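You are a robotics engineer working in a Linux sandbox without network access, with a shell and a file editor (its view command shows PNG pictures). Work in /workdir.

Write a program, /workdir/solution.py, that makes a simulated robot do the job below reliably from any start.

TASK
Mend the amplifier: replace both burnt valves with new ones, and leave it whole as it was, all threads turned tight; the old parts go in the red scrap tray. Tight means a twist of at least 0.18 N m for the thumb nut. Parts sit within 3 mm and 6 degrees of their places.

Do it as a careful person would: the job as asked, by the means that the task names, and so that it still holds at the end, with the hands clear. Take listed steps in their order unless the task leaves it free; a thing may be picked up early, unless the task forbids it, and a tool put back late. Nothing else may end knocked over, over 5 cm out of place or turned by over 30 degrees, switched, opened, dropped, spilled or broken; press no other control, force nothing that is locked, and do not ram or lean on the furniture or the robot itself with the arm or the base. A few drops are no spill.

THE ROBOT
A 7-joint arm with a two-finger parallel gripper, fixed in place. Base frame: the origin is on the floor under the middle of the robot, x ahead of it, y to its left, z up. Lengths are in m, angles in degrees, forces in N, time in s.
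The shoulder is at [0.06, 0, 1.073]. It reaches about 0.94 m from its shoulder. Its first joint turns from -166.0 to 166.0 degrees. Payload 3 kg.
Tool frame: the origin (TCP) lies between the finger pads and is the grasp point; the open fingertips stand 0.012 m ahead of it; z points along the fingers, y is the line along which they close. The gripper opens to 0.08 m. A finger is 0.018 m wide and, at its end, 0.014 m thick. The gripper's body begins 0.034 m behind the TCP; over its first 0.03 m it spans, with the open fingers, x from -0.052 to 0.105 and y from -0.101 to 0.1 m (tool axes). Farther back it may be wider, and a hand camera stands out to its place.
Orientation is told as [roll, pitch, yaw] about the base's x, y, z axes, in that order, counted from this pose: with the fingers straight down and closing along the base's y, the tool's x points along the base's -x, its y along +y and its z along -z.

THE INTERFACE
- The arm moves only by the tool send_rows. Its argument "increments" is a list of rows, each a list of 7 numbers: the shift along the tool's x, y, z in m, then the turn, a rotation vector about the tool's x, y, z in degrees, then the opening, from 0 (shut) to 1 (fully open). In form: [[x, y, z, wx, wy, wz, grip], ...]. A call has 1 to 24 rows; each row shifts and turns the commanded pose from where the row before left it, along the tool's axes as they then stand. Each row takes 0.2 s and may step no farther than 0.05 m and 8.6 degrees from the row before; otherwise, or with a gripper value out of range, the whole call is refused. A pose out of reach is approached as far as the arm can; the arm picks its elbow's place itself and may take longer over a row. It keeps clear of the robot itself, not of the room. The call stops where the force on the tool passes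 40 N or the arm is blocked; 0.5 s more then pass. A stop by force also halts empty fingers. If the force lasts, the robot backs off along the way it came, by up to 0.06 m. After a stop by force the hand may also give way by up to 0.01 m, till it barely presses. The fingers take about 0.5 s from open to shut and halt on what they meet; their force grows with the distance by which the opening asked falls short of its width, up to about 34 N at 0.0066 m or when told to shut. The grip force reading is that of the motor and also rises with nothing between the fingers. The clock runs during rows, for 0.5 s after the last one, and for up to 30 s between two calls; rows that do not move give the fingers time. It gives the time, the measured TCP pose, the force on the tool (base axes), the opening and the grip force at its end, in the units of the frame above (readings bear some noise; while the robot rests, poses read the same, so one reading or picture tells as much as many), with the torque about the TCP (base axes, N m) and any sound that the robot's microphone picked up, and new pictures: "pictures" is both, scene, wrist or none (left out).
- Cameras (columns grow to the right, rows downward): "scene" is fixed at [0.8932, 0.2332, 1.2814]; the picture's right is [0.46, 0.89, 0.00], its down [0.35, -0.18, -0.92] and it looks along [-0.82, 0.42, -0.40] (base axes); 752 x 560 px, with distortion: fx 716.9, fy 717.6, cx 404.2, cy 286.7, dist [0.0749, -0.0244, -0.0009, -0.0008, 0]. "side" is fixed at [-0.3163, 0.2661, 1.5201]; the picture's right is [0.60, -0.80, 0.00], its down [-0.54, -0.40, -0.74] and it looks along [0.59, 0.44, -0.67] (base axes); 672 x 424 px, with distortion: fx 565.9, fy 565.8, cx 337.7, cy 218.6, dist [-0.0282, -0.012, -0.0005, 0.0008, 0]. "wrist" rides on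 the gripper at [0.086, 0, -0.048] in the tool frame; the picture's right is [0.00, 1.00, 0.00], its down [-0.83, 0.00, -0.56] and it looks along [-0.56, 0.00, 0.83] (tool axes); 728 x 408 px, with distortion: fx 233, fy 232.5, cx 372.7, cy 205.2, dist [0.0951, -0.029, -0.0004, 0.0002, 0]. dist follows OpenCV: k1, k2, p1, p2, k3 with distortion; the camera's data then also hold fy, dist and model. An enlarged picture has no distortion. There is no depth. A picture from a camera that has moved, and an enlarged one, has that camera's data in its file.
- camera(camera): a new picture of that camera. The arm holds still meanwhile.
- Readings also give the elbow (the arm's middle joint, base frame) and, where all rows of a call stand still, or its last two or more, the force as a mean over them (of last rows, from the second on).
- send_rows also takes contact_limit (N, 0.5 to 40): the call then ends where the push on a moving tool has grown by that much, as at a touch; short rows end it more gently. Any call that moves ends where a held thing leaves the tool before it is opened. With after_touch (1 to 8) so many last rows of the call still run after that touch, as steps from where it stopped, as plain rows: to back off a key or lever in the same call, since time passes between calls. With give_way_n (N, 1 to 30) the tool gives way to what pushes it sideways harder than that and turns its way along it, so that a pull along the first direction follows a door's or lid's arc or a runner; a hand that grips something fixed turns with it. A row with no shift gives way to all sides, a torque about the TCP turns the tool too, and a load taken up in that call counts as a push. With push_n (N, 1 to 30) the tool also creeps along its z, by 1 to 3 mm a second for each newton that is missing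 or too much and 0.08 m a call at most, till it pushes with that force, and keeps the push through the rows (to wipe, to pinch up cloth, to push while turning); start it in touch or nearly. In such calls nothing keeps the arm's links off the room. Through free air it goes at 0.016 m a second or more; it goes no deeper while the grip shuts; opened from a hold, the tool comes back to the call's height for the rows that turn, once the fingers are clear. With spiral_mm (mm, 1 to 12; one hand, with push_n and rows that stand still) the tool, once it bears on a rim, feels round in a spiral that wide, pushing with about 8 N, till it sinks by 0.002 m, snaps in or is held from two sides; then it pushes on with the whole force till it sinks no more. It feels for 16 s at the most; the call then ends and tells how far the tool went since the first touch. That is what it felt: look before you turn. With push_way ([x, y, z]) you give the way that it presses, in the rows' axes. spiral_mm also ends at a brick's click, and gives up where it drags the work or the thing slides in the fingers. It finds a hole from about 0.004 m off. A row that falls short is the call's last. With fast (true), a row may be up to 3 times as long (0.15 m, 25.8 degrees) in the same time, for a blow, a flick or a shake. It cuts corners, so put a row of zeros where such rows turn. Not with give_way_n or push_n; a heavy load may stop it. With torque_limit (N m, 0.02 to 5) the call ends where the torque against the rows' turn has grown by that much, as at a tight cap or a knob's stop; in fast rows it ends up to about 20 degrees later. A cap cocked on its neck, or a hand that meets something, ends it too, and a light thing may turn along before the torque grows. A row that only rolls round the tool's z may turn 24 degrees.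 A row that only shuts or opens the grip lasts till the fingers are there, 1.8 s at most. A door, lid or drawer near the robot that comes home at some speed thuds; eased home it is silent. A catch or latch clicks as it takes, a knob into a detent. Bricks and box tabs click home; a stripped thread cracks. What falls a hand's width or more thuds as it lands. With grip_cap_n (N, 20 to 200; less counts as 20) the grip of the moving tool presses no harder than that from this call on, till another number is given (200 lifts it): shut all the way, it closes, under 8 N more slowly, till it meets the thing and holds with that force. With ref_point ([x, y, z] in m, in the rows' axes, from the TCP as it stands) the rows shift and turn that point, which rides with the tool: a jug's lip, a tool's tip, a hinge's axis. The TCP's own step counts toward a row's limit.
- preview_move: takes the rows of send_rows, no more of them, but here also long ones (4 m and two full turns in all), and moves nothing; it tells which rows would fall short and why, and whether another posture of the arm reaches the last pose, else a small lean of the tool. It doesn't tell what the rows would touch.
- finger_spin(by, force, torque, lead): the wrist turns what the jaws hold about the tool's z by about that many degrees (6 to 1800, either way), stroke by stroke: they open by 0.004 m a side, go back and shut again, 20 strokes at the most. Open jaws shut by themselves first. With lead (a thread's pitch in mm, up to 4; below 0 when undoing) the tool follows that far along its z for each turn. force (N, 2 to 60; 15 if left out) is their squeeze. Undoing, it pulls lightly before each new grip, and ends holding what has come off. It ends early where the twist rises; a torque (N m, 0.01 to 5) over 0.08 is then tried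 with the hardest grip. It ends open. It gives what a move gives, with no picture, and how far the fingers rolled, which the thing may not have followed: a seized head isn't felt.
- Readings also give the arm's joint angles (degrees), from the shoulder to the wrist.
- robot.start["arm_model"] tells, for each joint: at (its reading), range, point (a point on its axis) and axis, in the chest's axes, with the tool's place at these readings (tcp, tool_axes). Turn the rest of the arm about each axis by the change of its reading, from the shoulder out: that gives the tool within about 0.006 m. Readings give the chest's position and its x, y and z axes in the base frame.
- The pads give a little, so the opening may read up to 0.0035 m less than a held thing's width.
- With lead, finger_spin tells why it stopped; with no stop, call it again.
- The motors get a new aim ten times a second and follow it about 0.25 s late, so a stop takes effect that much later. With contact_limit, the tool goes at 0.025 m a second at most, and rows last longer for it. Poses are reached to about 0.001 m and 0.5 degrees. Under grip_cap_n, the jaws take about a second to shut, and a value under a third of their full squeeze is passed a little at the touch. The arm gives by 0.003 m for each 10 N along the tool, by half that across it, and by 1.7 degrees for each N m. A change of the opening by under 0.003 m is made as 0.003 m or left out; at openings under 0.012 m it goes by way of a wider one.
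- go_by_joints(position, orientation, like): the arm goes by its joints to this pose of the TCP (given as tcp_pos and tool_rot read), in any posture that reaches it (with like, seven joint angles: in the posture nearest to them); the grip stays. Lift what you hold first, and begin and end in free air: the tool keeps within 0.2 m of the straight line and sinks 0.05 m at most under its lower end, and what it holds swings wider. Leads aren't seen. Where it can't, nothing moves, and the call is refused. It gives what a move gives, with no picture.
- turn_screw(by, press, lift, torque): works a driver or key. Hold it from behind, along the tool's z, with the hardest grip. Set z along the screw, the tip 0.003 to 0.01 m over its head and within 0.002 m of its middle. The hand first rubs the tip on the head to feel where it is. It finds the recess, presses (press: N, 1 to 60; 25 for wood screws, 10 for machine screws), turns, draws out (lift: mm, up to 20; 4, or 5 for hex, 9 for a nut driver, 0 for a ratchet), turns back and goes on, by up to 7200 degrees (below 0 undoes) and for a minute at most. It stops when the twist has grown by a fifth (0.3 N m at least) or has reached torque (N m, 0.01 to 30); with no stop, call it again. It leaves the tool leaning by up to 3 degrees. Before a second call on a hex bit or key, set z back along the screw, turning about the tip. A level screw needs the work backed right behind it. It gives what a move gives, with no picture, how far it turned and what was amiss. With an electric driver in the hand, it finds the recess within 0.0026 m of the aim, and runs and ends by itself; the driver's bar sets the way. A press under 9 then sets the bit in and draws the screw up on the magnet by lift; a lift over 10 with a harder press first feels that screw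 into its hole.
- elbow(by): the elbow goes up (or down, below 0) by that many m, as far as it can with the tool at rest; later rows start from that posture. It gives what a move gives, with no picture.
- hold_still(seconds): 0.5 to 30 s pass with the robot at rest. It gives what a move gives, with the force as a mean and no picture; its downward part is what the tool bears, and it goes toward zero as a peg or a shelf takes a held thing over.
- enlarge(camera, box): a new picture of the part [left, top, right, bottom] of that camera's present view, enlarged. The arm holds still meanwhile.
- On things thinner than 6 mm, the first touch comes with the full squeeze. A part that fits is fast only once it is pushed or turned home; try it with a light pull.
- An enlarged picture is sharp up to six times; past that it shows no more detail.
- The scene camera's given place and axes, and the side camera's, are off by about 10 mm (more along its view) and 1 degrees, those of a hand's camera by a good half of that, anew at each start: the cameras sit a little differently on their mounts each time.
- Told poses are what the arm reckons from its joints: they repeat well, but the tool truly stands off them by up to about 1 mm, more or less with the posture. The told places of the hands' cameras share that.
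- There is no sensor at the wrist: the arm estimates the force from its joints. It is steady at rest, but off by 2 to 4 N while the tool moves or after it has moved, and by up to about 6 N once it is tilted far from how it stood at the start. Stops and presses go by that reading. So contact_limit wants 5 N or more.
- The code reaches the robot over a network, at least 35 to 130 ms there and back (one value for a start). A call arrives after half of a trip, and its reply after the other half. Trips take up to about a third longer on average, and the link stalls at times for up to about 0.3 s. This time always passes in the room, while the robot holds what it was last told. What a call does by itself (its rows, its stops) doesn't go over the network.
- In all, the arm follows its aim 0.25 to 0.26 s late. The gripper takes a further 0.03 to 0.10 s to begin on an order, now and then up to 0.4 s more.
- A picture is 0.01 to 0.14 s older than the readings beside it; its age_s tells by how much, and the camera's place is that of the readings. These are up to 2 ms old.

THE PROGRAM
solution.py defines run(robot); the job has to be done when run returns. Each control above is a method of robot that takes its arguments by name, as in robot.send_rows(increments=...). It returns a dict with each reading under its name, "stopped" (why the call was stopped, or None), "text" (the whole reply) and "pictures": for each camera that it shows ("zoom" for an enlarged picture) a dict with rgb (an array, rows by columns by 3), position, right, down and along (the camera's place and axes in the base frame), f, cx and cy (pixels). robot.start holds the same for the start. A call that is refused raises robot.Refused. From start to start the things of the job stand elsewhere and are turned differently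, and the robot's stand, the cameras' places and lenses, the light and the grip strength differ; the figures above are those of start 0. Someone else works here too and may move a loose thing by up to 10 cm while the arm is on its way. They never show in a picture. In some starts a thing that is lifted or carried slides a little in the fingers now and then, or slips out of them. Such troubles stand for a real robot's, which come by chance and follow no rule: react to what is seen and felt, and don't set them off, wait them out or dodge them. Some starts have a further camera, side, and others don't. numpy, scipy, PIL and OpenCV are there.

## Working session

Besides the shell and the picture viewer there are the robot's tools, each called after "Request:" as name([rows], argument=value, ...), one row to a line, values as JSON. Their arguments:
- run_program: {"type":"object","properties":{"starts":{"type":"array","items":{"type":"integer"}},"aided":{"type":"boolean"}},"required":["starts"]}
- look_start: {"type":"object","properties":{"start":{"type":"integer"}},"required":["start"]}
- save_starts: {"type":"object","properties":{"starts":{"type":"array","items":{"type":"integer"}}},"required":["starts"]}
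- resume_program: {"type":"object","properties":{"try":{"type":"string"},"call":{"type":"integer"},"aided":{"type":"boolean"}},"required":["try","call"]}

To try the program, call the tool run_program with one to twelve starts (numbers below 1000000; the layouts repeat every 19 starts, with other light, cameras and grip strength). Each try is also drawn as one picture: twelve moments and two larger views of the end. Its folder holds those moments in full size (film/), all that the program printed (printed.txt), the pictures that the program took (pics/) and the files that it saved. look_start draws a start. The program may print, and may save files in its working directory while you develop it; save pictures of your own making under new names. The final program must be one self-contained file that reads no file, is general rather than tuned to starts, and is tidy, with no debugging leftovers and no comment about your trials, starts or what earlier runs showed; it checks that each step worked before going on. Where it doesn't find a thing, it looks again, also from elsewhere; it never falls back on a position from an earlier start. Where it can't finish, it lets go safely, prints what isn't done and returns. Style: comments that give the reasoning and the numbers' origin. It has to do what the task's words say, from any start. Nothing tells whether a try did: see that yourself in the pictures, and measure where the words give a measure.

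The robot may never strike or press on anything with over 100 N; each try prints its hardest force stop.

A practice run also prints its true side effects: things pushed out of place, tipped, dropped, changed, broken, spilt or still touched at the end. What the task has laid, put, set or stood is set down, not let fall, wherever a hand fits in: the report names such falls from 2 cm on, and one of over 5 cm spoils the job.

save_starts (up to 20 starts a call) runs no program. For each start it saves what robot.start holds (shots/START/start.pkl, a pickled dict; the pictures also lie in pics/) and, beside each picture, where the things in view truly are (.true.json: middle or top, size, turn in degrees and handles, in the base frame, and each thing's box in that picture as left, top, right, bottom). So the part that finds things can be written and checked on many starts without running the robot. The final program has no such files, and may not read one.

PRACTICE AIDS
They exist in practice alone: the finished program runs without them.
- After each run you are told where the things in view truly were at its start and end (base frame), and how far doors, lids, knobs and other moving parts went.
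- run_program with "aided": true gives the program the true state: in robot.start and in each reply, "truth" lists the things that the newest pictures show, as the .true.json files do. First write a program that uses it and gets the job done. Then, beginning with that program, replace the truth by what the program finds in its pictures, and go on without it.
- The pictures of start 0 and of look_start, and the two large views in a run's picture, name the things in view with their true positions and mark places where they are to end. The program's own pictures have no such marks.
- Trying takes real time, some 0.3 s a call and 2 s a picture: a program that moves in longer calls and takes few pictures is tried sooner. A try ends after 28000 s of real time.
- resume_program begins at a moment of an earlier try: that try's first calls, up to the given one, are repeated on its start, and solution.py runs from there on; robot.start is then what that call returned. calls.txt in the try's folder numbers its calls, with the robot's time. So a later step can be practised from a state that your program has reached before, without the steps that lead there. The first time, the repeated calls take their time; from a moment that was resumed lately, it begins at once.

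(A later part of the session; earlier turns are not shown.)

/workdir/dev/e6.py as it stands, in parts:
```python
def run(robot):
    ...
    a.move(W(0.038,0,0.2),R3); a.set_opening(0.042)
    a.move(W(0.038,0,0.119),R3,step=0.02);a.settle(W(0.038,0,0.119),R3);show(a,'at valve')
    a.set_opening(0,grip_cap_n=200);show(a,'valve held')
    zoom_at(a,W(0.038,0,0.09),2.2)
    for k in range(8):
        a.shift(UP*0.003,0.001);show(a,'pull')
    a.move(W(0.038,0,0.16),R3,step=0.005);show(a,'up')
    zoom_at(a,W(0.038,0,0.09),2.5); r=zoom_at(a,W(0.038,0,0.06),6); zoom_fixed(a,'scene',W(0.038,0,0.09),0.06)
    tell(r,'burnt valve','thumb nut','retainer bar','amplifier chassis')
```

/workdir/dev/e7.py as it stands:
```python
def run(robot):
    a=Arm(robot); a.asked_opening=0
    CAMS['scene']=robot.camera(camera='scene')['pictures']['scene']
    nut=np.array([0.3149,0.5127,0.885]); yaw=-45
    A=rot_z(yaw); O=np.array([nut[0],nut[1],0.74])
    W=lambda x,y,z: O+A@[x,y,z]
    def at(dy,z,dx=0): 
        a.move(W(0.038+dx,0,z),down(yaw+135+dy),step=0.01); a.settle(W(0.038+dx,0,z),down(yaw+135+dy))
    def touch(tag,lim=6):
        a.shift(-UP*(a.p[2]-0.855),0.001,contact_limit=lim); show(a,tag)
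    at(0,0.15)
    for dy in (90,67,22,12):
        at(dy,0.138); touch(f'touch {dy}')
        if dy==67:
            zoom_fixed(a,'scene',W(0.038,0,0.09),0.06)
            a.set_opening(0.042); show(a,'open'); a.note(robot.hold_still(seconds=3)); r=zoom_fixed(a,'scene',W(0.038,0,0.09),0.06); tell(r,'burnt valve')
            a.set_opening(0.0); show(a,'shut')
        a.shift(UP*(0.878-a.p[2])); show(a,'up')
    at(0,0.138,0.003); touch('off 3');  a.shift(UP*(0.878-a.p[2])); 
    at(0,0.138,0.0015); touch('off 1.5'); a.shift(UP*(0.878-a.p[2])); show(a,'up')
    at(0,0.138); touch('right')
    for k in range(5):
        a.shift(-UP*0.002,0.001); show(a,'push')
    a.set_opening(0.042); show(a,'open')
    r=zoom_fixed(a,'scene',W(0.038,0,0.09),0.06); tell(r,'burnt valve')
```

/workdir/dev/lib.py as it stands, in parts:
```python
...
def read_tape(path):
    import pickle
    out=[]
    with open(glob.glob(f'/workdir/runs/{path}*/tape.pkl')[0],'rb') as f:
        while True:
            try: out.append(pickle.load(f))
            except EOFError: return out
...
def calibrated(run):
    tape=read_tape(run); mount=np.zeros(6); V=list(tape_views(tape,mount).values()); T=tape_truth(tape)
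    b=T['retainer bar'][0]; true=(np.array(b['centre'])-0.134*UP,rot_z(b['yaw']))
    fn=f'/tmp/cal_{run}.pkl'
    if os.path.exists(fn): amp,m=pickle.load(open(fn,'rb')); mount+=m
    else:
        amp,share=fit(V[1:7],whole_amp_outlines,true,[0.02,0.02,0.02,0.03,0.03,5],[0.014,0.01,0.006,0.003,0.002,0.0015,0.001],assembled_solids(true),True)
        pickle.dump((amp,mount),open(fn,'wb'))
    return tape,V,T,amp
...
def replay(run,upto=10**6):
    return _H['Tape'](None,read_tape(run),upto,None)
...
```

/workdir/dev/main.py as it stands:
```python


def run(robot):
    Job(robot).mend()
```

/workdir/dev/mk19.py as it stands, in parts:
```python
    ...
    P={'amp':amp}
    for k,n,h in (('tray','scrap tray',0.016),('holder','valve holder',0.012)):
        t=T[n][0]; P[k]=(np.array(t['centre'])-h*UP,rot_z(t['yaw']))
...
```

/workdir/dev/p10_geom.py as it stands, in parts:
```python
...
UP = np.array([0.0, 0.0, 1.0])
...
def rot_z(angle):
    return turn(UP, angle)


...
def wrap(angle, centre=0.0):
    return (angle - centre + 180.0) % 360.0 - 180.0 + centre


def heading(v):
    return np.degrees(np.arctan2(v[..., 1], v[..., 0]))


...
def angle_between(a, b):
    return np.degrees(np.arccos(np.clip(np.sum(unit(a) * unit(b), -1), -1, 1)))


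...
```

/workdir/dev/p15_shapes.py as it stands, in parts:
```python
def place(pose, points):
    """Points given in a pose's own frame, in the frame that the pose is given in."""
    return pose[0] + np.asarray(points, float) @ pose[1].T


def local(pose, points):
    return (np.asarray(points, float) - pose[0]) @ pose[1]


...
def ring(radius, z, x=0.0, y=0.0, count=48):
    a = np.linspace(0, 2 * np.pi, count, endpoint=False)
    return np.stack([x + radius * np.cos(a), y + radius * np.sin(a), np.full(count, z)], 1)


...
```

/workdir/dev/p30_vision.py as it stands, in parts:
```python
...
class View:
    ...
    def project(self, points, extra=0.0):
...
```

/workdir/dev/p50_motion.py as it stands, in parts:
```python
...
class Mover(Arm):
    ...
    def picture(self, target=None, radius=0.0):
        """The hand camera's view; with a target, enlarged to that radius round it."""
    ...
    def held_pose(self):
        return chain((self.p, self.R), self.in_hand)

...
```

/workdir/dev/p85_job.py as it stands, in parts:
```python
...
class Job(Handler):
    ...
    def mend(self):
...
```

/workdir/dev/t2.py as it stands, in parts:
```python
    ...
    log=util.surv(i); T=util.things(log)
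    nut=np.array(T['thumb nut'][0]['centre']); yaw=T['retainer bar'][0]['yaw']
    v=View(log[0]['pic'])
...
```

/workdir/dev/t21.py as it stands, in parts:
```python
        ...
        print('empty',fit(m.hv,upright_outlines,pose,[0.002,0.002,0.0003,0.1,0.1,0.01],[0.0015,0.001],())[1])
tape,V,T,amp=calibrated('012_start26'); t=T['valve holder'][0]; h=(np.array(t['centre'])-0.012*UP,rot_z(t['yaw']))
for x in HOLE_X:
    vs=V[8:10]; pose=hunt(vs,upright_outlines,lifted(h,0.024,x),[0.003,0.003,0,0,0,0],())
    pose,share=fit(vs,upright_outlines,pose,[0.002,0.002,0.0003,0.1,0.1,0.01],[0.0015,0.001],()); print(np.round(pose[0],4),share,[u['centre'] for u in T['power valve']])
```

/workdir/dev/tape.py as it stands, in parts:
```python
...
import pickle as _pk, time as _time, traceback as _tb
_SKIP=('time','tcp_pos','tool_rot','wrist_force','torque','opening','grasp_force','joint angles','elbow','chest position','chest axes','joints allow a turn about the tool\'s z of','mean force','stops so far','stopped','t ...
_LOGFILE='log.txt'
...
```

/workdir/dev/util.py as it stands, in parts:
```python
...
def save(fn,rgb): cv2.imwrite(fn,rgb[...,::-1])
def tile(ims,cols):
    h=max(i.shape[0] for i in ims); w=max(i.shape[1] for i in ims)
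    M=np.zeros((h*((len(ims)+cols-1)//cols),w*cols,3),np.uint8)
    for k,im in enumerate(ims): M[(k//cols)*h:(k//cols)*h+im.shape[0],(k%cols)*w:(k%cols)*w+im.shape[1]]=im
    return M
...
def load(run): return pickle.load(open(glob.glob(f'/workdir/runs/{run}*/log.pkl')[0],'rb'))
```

View /workdir/pics/a.png

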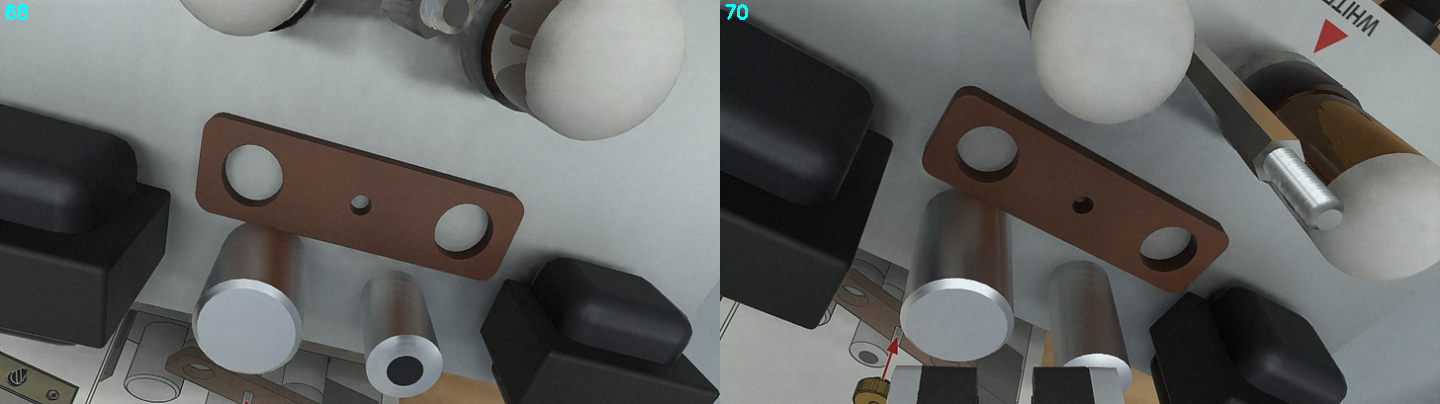

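```bash
cd /workdir/dev; mkdir -p v1; cp p*.py main.py lib.py tape.py v1/; cat > t25.py <<'E'
from lib import *
import lib, io, contextlib
lib.say=lambda *a,**k:None
def one(run):
    T=replay(run); J=Job(T); out=[]; pic=J.picture; data=[]
    def p2(target=None,radius=0.0):
        v=pic(target,radius)
        if J.held and radius==0.06 and np.linalg.norm(target-J.p)<0.05:
            hp=J.held_pose(); m=place(hp,[0,0,{'nut':0.0075,'bar':0.004,'holder':0.012}.get(J.held,0.029)])
            c=min(T.last['truth'],key=lambda x:np.linalg.norm(np.array(x.get('centre',[9,9,9]))-m))
            tilt=angle_between(hp[1][:,2],UP)
            out.append('%s#%d %s t%+d'%(J.held[:3],T.n,np.round(1000*(np.array(c['centre'])-m)@J.R).astype(int).tolist(),c['tilt']-tilt))
            data.append(dict(run=run,n=T.n,name=J.held,tool=(J.p,J.R),in_hand=J.in_hand,opening=J.opening,truth=c,view=v,scene=dict(J.scene.poses)))
        return v
    J.picture=p2
    with contextlib.redirect_stdout(io.StringIO()):
        try: J.mend()
        except BaseException as e: pass
    pickle.dump(data,open(f'/tmp/inhand_{run}.pkl','wb'))
    return '%s bench %.4f\n   '%(run,J.scene.bench)+' | '.join(out).replace(', ',',')
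from multiprocessing import Pool
with Pool(2) as P:
    for s in P.map(one,sys.argv[1:]): print(s)
E
OMP_NUM_THREADS=1 timeout 560 python3 t25.py 022_start{39,42,43,44,45,46,47,48}; W=150 ./lg 022_start46 14 78 | grep -v TOUCH
```

```text
022_start39 bench 0.7391
   nut#57 [-1,0,2] t+0 | bar#70 [-1,0,-1] t+0 | old#84 [0,0,-1] t+0
022_start42 bench 0.7411
   nut#50 [-2,0,2] t+0 | bar#63 [2,1,1] t+0 | old#77 [1,0,0] t+0 | old#91 [1,1,2] t+0 | new#107 [0,-1,0] t+0 | new#128 [-1,-1,2] t+0 | new#143 [0,0,2] t+0 | new#167 [-2,1,0] t+0 | new#188 [0,-1,2] t+0 | new#203 [0,1,2] t+0 | bar#231 [-1,0,2] t+0 | nut#248 [0,1,0] t+0
022_start43 bench 0.7386
   nut#53 [0,0,0] t+0 | bar#66 [0,0,-2] t+0 | old#79 [1,0,-1] t+0 | old#92 [0,1,-1] t+0 | new#108 [-1,0,-1] t+0 | new#129 [0,0,-3] t+0 | new#150 [0,1,-1] t+0 | new#174 [1,1,-1] t+0 | new#196 [1,0,-3] t+0 | new#214 [0,0,-1] t+0 | bar#241 [-1,0,0] t+0 | nut#259 [-1,0,-1] t+0
022_start44 bench 0.7393
   nut#54 [1,0,0] t+0 | bar#67 [0,0,0] t+0 | old#80 [0,0,-2] t+0 | old#94 [0,0,-1] t+0 | new#110 [1,0,-1] t+0
022_start45 bench 0.7383
   nut#47 [-1,0,2] t+0
022_start46 bench 0.7380
   nut#88 [0,0,1] t+0 | bar#101 [0,0,-1] t+0 | old#116 [0,0,-2] t+0 | old#129 [0,-1,-3] t+0 | new#144 [-1,0,-3] t+0 | new#165 [0,0,-2] t+0 | new#180 [-1,0,1] t+0 | new#202 [1,0,-2] t+0 | new#223 [1,1,-2] t+0 | new#238 [-1,-1,0] t+0 | bar#266 [1,-1,-2] t+0 | nut#282 [1,-1,-2] t+0
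022_start47 bench 0.7385
   nut#99 [-1,0,-2] t+0 | bar#111 [0,0,0] t+0 | old#141 [2,0,-1] t+0 | old#155 [0,0,-1] t+0 | new#171 [1,-1,-2] t+0 | new#191 [-1,-1,-2] t+0 | new#207 [0,0,-2] t+0 | new#247 [1,-1,-2] t+0 | new#267 [1,0,-2] t+0 | new#288 [0,0,-2] t+0 | bar#317 [0,0,-2] t+0 | nut#335 [-1,0,-1] t+0
022_start48 bench 0.7403
   nut#75 [1,0,-1] t+0 | bar#87 [0,-1,0] t+0 | old#101 [1,0,0] t+0 | old#114 [1,0,0] t+0 | new#130 [0,1,-1] t+0 | new#152 [0,0,-1] t+0 | new#167 [2,-1,1] t+0
@15 calibrate [0.4937,0.5412,0.7268] -44.7398 0.4616 [-0.0028,-0.0053,0.0044,-0.3282,-0.0309,-0.0496]
@31 calibrate [0.4926,0.5384,0.7254] -44.7413 0.3572 [-0.0036,-0.0037,0.0034,0.4945,0.0343,0.0053]
@49 calibrate [0.4908,0.5473,0.738] -45.1344 0.915 [0.0018,0.0011,-0.0046,-0.091,0.2818,0.3682]
@53 spot card 1.0 [0.7848,0.4575,0.746]
@53 examine card 1.0 [0.7915,0.4555,0.746] -44.8717
@53 spot tray 0.8631 [0.6144,0.2759,0.746]
@53 examine tray 1.0 [0.6129,0.274,0.7458] 129.0155
@53 spot holder 1.5945 [0.7182,0.4152,0.746]
@57 examine holder 0.9999 [0.7182,0.4152,0.746] 133.3362
@61 examine new 0 0.1684 [0.7452,0.3938,0.791] 133.3362
@61 examine new 0 0.1858 [0.691,0.4431,0.791] 133.3362
@63 spot new 0 0.7836 [0.7329,0.3296,0.754]
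@70 examine new 0 0.8169 [0.7343,0.3318,0.7539] -35.0674
@70 spot new 1 0.5257 [0.8029,0.3579,0.754]
@76 examine new 1 0.6706 [0.8066,0.3525,0.7535] 107.8999
@76 PLAN nut 2.1606 [0.0,0.0,0.0148] [0.0,0.0,-1.0] 0.026 goal [0.3035,0.5725,0.746]
@78 confirm nut 0.7616 [-0.4343,0.1006,0.0819] -0.0
```

```bash
cd /workdir/dev; cat > t26.py <<'E'
from lib import *
import lib
lib.say=lambda *a,**k:None
T=replay('022_start45'); J=Job(T); V={}; pic=J.picture
def p2(*a):
    v=pic(*a); V[T.n]=v; return v
J.picture=p2
try: J.mend()
except BaseException as e: pass
amp=J.scene.poses['amp']
pickle.dump((V,amp),open('/tmp/v45.pkl','wb')); print(list(V))
ims=[cv2.resize(V[n].picture['rgb'],(480,269)) for n in list(V)[:7]+[62,66]]
for im,n in zip(ims,list(V)[:7]+[62,66]): cv2.putText(im,str(n),(4,18),0,0.6,(0,255,255),2)
util.save('/workdir/pics/a.png',util.tile(ims,3))
E
python3 t26.py
```

```text
bar: it slipped in the fingers
[2, 4, 6, 8, 10, 12, 14, 17, 20, 23, 25, 27, 29, 31, 33, 35, 37, 47, 54, 62, 64, 66, 68, 70]
```

View /workdir/pics/a.png

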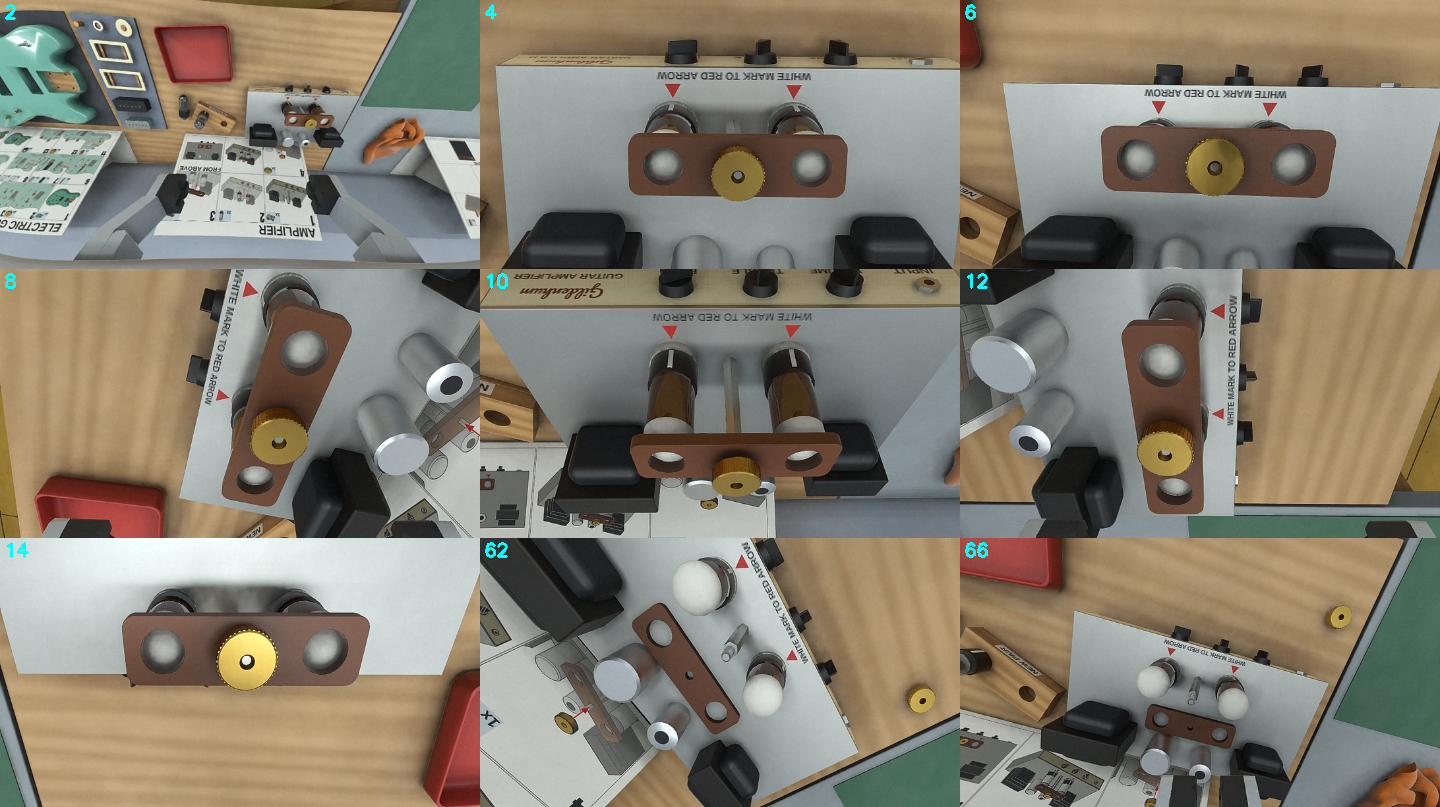

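```bash
cd /workdir/dev; cat > t27.py <<'E'
from lib import *
from scipy.optimize import least_squares
V,amp=pickle.load(open('/tmp/v45.pkl','rb'))
def tri(obs):
    f=lambda x:np.concatenate([V[n].project(place(amp,x))-np.array(uv)*728/w for n,w,uv in obs])
    r=least_squares(f,[0,0.08,0.1]); return np.round(r.x*1000,1),np.round(np.abs(r.fun).max(),1)
print(tri([(68,720,(249,326)),(70,720,(237,322)),(8,480,(400,185)),(12,480,(43,96)),(62,480,(137,141))]))
print(tri([(68,720,(405,371)),(8,480,(452,116)),(12,480,(71,172)),(62,480,(182,198))]))
B=eval(sys.argv[1]); C=eval(sys.argv[2])
ims=[]
for n in (4,10,62,12,68,8):
    im=V[n].picture['rgb'].copy(); im=np.uint8(255*(im/255.)**0.6)
    for lo,hi in B:
        c=np.array([[x,y,z] for x in(lo[0],hi[0]) for y in(lo[1],hi[1]) for z in(lo[2],hi[2])])/1000
        uv=V[n].project(place(amp,c))
        for i in range(8):
            for j in range(i):
                if bin(i^j).count('1')==1: cv2.line(im,tuple(uv[i].astype(int)),tuple(uv[j].astype(int)),(0,255,255),1)
    for x,y,z,r in C:
        for h in (54,z): cv2.polylines(im,[V[n].project(place(amp,ring(r/1000,h/1000,x/1000,y/1000))).astype(np.int32)],True,(255,0,255),1)
    ims.append(im)
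util.save('/workdir/pics/a.png',util.tile(ims,2))
E
python3 t27.py "[((62,74,54),(138,98,120)),((68,56,58),(132,116,112)),((-130,76,54),(-70,96,106)),((-125,60,58),(-75,112,100))]" "[(20,89,108,16),(-25,89,100,11)]"
```

```text
(array([ 21.9,  92.3, 103.3]), np.float64(2.5))
(array([-30.3,  94.9, 102.6]), np.float64(2.9))
```

View /workdir/pics/a.png

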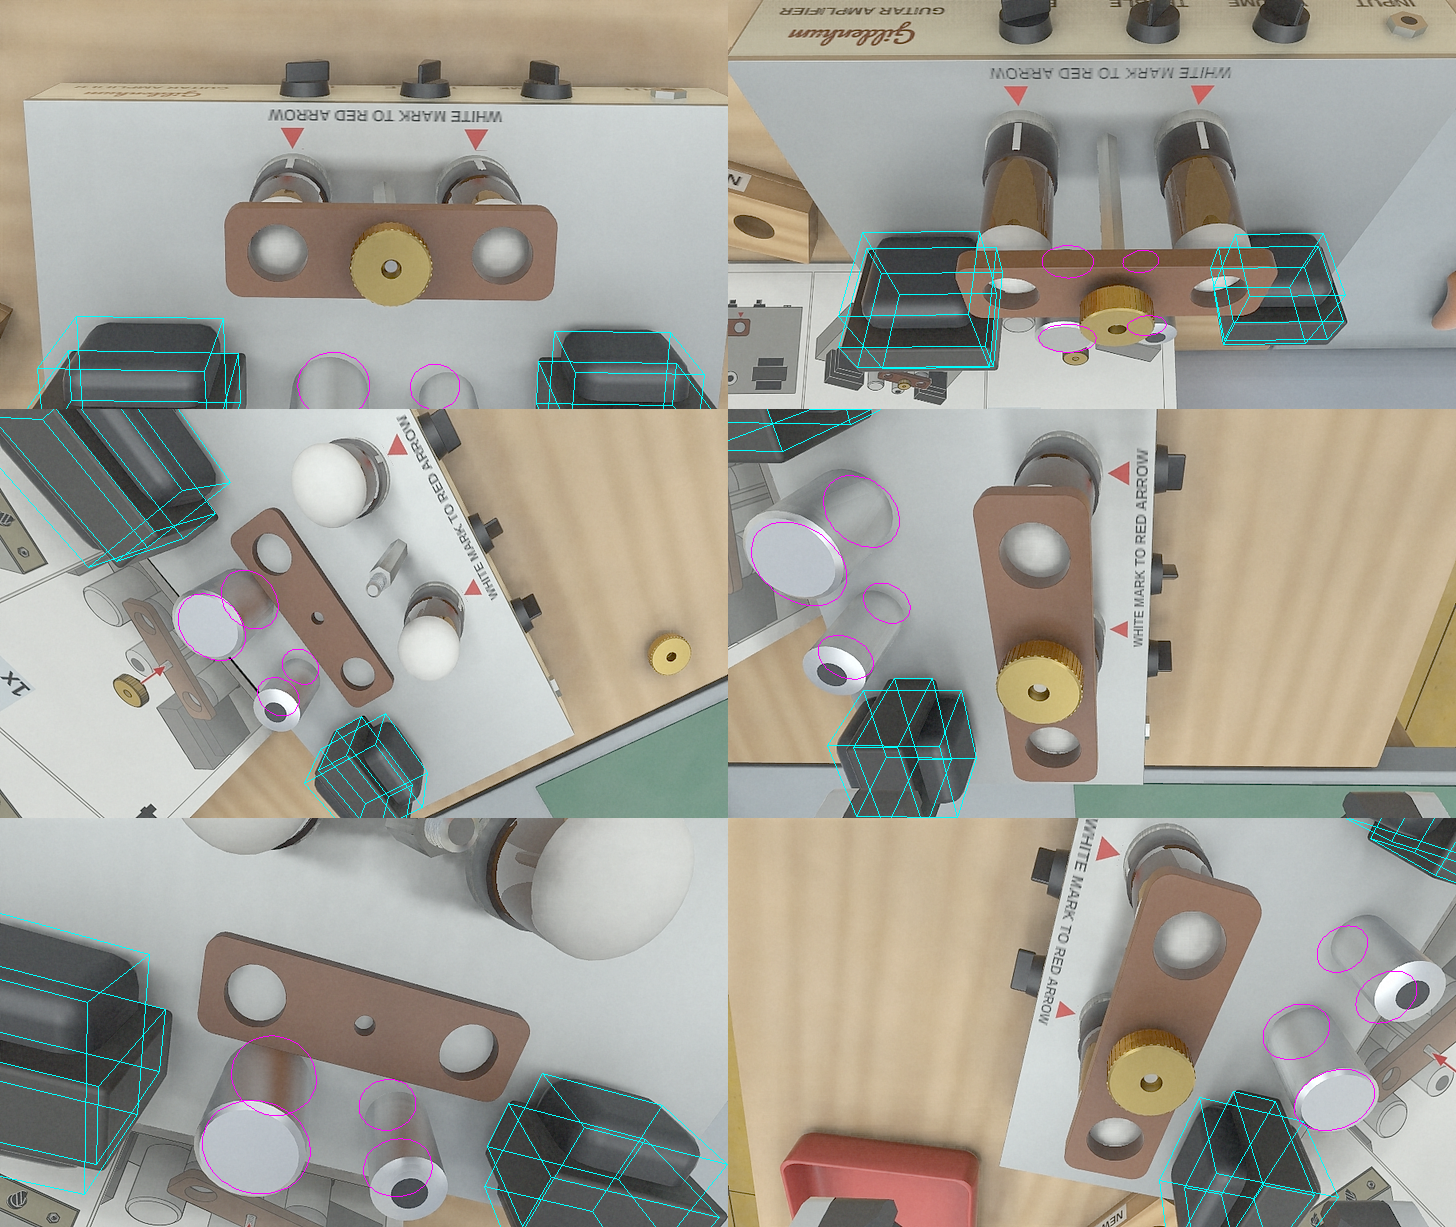

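```bash
cd /workdir/dev; cat > moved.py <<'E'
from lib import *
# true places of resting loose things, listed whenever one appears somewhere new (amp frame, mm)
for run in sys.argv[1:]:
    t=read_tape(run); seen={}; amp=None; last=t[0][2]; out=[]
    for n,(name,k,r) in enumerate(t):
        if name not in('camera','enlarge') and 'tcp_pos' in r: last=r
        for x in r.get('truth') or []:
            if x['name']=='retainer bar' and amp is None: amp=(np.array(x['centre'])-0.134*UP,rot_z(x['yaw']))
    for n,(name,k,r) in enumerate(t):
        if name not in('camera','enlarge') and 'tcp_pos' in r: last=r
        for x in r.get('truth') or []:
            nm=x['name']
            if nm not in('scrap tray','valve holder','power valve','burnt valve','thumb nut','retainer bar','amplifier chassis'): continue
            c=np.array(x['centre'])
            if last['grasp_force']>10 and np.linalg.norm(c-last['tcp_pos'])<0.04: continue
            if not any(np.linalg.norm(c-d)<0.003 for d in seen.get(nm,[])):
                seen.setdefault(nm,[]).append(c)
                if n>30 or len(seen[nm])>(2 if 'valve' in nm[-5:] else 1): out.append('#%d %s %s y%d t%d'%(n,nm.replace('power valve','new').replace('burnt valve','old').split()[-1],np.round(1000*local(amp,c)).astype(int).tolist(),wrap(x['yaw']-heading(amp[1][:,0])),x['tilt']))
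    print(run,' | '.join(out).replace(', ',','))
E
python3 moved.py 022_start{39,42,43,44,45,46,47,48}
```

```text
022_start39 #50 nut [0,0,148] y118 t0 | #60 nut [-135,-114,7] y-102 t0 | #73 bar [-30,-144,4] y-120 t0 | #88 old [264,-120,20] y4 t92
022_start42 #44 nut [0,0,148] y120 t0 | #53 nut [-151,-117,7] y28 t0 | #66 bar [44,-163,4] y-90 t0 | #81 old [295,-107,20] y5 t92 | #95 old [217,-111,20] y8 t92 | #110 new [108,-162,15] y-10 t92 | #131 new [308,52,53] y-59 t0 | #154 new [-38,0,89] y0 t0 | #170 new [90,-162,15] y-176 t92 | #214 new [38,0,89] y0 t0
022_start43 #47 nut [0,0,148] y169 t0 | #56 nut [-150,-116,7] y26 t0 | #69 bar [91,-129,4] y-60 t0 | #83 old [244,-127,20] y-50 t92 | #96 old [324,-120,20] y136 t92 | #111 new [29,-145,15] y21 t92 | #132 new [303,47,53] y-146 t0 | #160 new [-38,0,89] y1 t0 | #177 new [1,-141,15] y56 t92 | #224 new [37,-1,89] y2 t0
022_start44 #48 nut [0,0,148] y160 t0 | #57 nut [-150,-115,7] y23 t0 | #70 bar [-60,-145,4] y-60 t0 | #84 old [336,-110,20] y0 t92 | #98 old [255,-120,20] y10 t92 | #113 new [75,-144,15] y-10 t92
022_start45 #41 nut [0,0,148] y150 t0 | #50 nut [-149,-115,7] y27 t0 | #58 bar [-6,58,58] y0 t179
022_start46 #82 nut [-1,-1,148] y129 t0 | #91 nut [-151,-115,7] y26 t0 | #104 bar [-76,-144,4] y60 t0 | #120 old [320,-105,20] y-8 t92 | #133 old [238,-100,20] y40 t92 | #147 new [71,-130,15] y-170 t92 | #168 new [223,67,53] y-5 t0 | #189 new [-38,0,89] y2 t0 | #249 new [37,-1,89] y1 t0
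022_start47 #47 nut [0,0,148] y169 t0 | #52 nut [-115,-110,7] y28 t0 | #71 nut [-110,-115,7] y115 t0 | #75 nut [-133,-127,7] y-176 t0 | #94 old [-40,2,89] y-1 t0 | #102 nut [-136,-130,7] y-173 t0 | #114 bar [-45,-178,4] y0 t0 | #145 old [330,-114,20] y3 t92 | #159 old [247,-107,20] y165 t92 | #174 new [81,-140,15] y27 t92 | #194 holder [284,66,12] y-9 t0 | #195 new [247,72,53] y-52 t0 | #219 new [-40,2,89] y1 t0 | #250 new [76,-144,15] y-148 t92 | #270 holder [281,70,12] y-9 t0 | #271 new [314,64,53] y-88 t0 | #300 new [36,1,89] y0 t0
022_start48 #46 nut [0,0,148] y148 t0 | #51 nut [-141,-108,7] y11 t0 | #78 nut [-150,-115,7] y8 t0 | #90 bar [90,-131,4] y-60 t0 | #105 old [329,-105,20] y0 t92 | #118 old [248,-100,20] y11 t92 | #133 new [16,-146,15] y-170 t92 | #155 new [265,12,53] y39 t0 | #178 new [-38,0,89] y0 t0
```

```bash
cd /workdir/dev; cat > tq.py <<'E'
from lib import *
for run in sys.argv[1:]:
    t=read_tape(run); k0=[n for n,(name,k,r) in enumerate(t) if name=='finger_spin' and k['by']>0]
    if not k0: continue
    print(run,'grip',t[k0[0]-1][2]['grasp_force']); s=''
    for n in range(k0[0],len(t)):
        name,k,r=t[n]
        if name=='finger_spin': s+='\n  SPIN %s %s z%.4f yaw%d '%(r['fingers rolled'],bool(r['stopped']),r['tcp_pos'][2],r['tool_rot'][2])
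        elif name=='hold_still': s+='(%.2f)'%r['torque'][2]
        elif name=='send_rows' and r['grasp_force']>10: s+=' %.2f/%.1f'%(r['torque'][2],1000*r['opening'])
        if r.get('heard'): s+=' '+r['heard']
        for x in r.get('truth') or []:
            if x['name']=='thumb nut': s+=' NUT %s %s'%(x['centre'][2],x['yaw'])
    print(s)
E
python3 tq.py 022_start{42,43,46,47}; grep -c "out of reach" ../runs/022_*/log.txt | tr '\n' ' '; W=170 ./lg 022_start47 160 200 | grep -v spot
```

```text
022_start42 grip 38.7

  SPIN 1110.0 False z0.8973 yaw-75  NUT 0.888 -79.0
  SPIN 900.0 False z0.8949 yaw-76  NUT 0.886 99.0
  SPIN 209.0 True z0.8945 yaw131  NUT 0.885 -71.0(0.04) NUT 0.885 -71.0(0.04) NUT 0.885 -71.0(0.04) NUT 0.885 -71.0(0.04) NUT 0.885 -71.0 0.03/23.4 NUT 0.885 -71.0 0.44/23.4 NUT 0.885 -72.0(0.31) NUT 0.885 -73.0(0.21) NUT 0.885 -73.0(0.19) NUT 0.885 -73.0(0.22) NUT 0.885 -73.0 0.51/23.4 NUT 0.885 -75.0(0.32) NUT 0.885 -75.0(0.23) NUT 0.885 -75.0(0.22) NUT 0.885 -75.0(0.20) NUT 0.885 -75.0 0.53/23.4 NUT 0.885 -77.0(0.39) NUT 0.885 -78.0(0.36) NUT 0.885 -78.0(0.36) NUT 0.885 -78.0(0.40) NUT 0.885 -78.0 NUT 0.885 -78.0 NUT 0.885 -78.0 NUT 0.885 -78.0 NUT 0.885 -78.0 NUT 0.885 -78.0
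022_start43 grip 38.7

  SPIN 1070.0 False z0.8949 yaw-35  NUT 0.888 -41.0
  SPIN 900.0 False z0.8929 yaw-35  NUT 0.886 134.0
  SPIN 223.0 True z0.8917 yaw124  NUT 0.885 -74.0(-0.05) NUT 0.885 -74.0(-0.05) NUT 0.885 -74.0(-0.05) NUT 0.885 -74.0(-0.05) NUT 0.885 -74.0 0.02/23.8 NUT 0.885 -74.0 0.21/23.8 NUT 0.885 -77.0 0.39/23.8 NUT 0.885 -80.0(0.21) NUT 0.885 -80.0(0.09) NUT 0.885 -80.0(0.13) NUT 0.885 -80.0(0.10) NUT 0.885 -80.0 0.41/23.8 NUT 0.885 -83.0(0.31) NUT 0.885 -83.0(0.28) NUT 0.885 -83.0(0.14) NUT 0.885 -83.0(0.08) NUT 0.885 -83.0 0.60/23.8 NUT 0.885 -86.0(0.44) NUT 0.885 -86.0(0.28) NUT 0.885 -86.0(0.18) NUT 0.885 -86.0(0.13) NUT 0.885 -86.0 NUT 0.885 -86.0 NUT 0.885 -86.0 NUT 0.885 -86.0 NUT 0.885 -86.0 NUT 0.885 -86.0
022_start46 grip 36.2

  SPIN 1100.0 False z0.8925 yaw-65  NUT 0.888 -69.0
  SPIN 900.0 False z0.8897 yaw-66  NUT 0.886 107.0
  SPIN 216.0 True z0.8892 yaw126  NUT 0.885 -74.0(-0.06) NUT 0.885 -74.0(-0.06) NUT 0.885 -74.0(-0.04) NUT 0.885 -74.0(-0.05) NUT 0.885 -74.0 -0.07/23.6 NUT 0.885 -74.0 0.28/23.6 NUT 0.885 -77.0(0.15) NUT 0.885 -77.0(0.17) NUT 0.885 -78.0(0.00) NUT 0.885 -78.0(0.11) NUT 0.885 -78.0 0.35/23.6 NUT 0.885 -80.0(0.15) NUT 0.885 -80.0(0.22) NUT 0.885 -80.0(0.20) NUT 0.885 -80.0(-0.02) NUT 0.885 -80.0 0.49/23.6 NUT 0.885 -83.0(0.16) NUT 0.885 -83.0(0.27) NUT 0.885 -83.0(0.17) NUT 0.885 -83.0(0.10) NUT 0.885 -83.0 0.13/23.8 NUT 0.885 -85.0 0.34/24.1 NUT 0.885 -86.0(0.11) NUT 0.885 -86.0(0.11) NUT 0.885 -86.0(0.01) NUT 0.885 -86.0(0.27) NUT 0.885 -86.0 0.41/24.1 NUT 0.885 -87.0(0.31) NUT 0.885 -88.0(0.28) NUT 0.885 -88.0(0.13) NUT 0.885 -88.0(0.00) NUT 0.885 -88.0 0.25/24.5 NUT 0.885 -88.0(0.33) NUT 0.885 -88.0(0.22) NUT 0.885 -88.0(0.23) NUT 0.885 -88.0(0.11) NUT 0.885 -88.0 0.23/24.7 NUT 0.885 -89.0 0.37/24.8 NUT 0.885 -89.0(0.09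) NUT 0.885 -89.0(0.14) NUT 0.885 -89.0(0.11) NUT 0.885 -89.0(0.09) NUT 0.885 -89.0 0.40/25.0 NUT 0.885 -90.0(0.24) NUT 0.885 -90.0(0.21) NUT 0.885 -90.0(0.14) NUT 0.885 -90.0(0.21) NUT 0.885 -90.0 0.35/25.2 NUT 0.885 -90.0(0.23) NUT 0.885 -90.0(0.29) NUT 0.885 -90.0(0.34) NUT 0.885 -90.0(0.17) NUT 0.885 -90.0 NUT 0.885 -90.0 NUT 0.885 -90.0 NUT 0.885 -90.0 NUT 0.885 -90.0 NUT 0.885 -90.0
022_start47 grip 31.8

  SPIN 1070.0 False z0.8948 yaw-36  NUT 0.888 121.0
  SPIN 900.0 False z0.8924 yaw-36  NUT 0.886 -59.0
  SPIN 213.0 True z0.8918 yaw148  NUT 0.885 84.0(0.10) NUT 0.885 84.0(0.09) NUT 0.885 84.0(0.10) NUT 0.885 84.0(0.09) NUT 0.885 84.0 0.18/23.9 NUT 0.885 84.0 0.33/23.9 NUT 0.885 82.0 0.53/24.2 NUT 0.885 80.0(0.21) NUT 0.885 80.0(0.21) NUT 0.885 80.0(0.19) NUT 0.885 80.0(0.19) NUT 0.885 80.0 0.40/24.5 NUT 0.885 79.0(0.22) NUT 0.885 79.0(0.14) NUT 0.885 79.0(0.20) NUT 0.885 79.0(0.02) NUT 0.885 79.0 0.21/24.5 NUT 0.885 79.0 0.13/24.8 NUT 0.885 78.0 0.26/25.1 NUT 0.885 78.0 0.31/25.1 NUT 0.885 78.0 0.28/25.4 NUT 0.885 78.0 0.28/25.4 NUT 0.885 78.0 0.23/25.4 NUT 0.885 78.0 0.17/25.1 NUT 0.885 78.0 -0.03/24.8 NUT 0.885 78.0 0.09/24.8 NUT 0.885 78.0 -0.07/24.2 NUT 0.885 78.0 -0.17/23.9 NUT 0.885 78.0 0.17/23.6 NUT 0.885 78.0 NUT 0.885 78.0
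  SPIN 1.0 True z0.8916 yaw95  NUT 0.885 77.0(-0.13) NUT 0.885 77.0(-0.13) NUT 0.885 77.0(-0.12) NUT 0.885 77.0(-0.13) NUT 0.885 77.0 -0.04/24.2 NUT 0.885 77.0 0.30/24.5 NUT 0.885 77.0(0.05) NUT 0.885 77.0(-0.03) NUT 0.885 77.0(0.02) NUT 0.885 77.0(-0.08) NUT 0.885 77.0 0.33/24.5 NUT 0.885 77.0(0.25) NUT 0.885 76.0(0.16) NUT 0.885 76.0(0.12) NUT 0.885 76.0(0.07) NUT 0.885 76.0 0.37/24.8 NUT 0.885 76.0(0.33) NUT 0.885 76.0(0.18) NUT 0.885 76.0(0.11) NUT 0.885 76.0(0.13) NUT 0.885 76.0 NUT 0.885 76.0 NUT 0.885 76.0 NUT 0.885 76.0 NUT 0.885 76.0
../runs/022_start39/log.txt:0 ../runs/022_start42/log.txt:0 ../runs/022_start43/log.txt:0 ../runs/022_start44/log.txt:0 ../runs/022_start45/log.txt:0 ../runs/022_start46/log.txt:0 ../runs/022_start47/log.txt:0 ../runs/022_start48/log.txt:0 @162 PLAN new 1 5.0573 [-0.003,-0.0089,0.0367] [1.0,-0.0,-0.0] 0.0741 goal [0.0523,0.4987,0.7542]
@164 confirm new 1 0.8451 [0.6417,0.2801,-0.0013] -0.0984
@166 lower [-0.6365,-0.1815,0.04]
#173 send_r 8r contact=6.0 t446 [0.0419,0.4943,0.7571] [-2,1,-177] F [0,0,0] Tz -0.11 o 0.0735 31 q [84,29,6,137,-14,13,-80] stopped in row 8: TOUCH
@173 lower [0.1919,0.7269,0.1816]
@181 examine new 1 0.8401 [0.0608,0.4979,0.7538] -105.8307
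@181 PLAN new 1 3.2093 [-0.0047,0.0,0.0507] [0.9397,0.0,-0.342] 0.0286 goal [0.3318,0.5271,0.7917]
@184 confirm new 1 0.5833 [-0.2065,0.4407,0.0202] 0.1807
@186 lower [-0.2101,-0.0185,-0.2609]
#193 send_r 8r contact=6.0 t479 [0.3348,0.5229,0.8245] [0,70,-62] F [-2,7,-3] Tz 0.09 o 0.0276 31 q [-20,84,67,128,2,9,75] stopped in row 6: TOUCH
@193 lower [0.8123,-0.0337,11.0819]
@194 spiral [-3.4877,5.2663,1.1819]
@199 mark 0.8411 0.7583 53 120 [0.3292,0.5299,0.7638]
@199 PLAN new 1 3.3841 [0.0,0.0,0.058] [0.0,0.0,-1.0] 0.0286 goal [0.0762,0.6813,0.8275]
```

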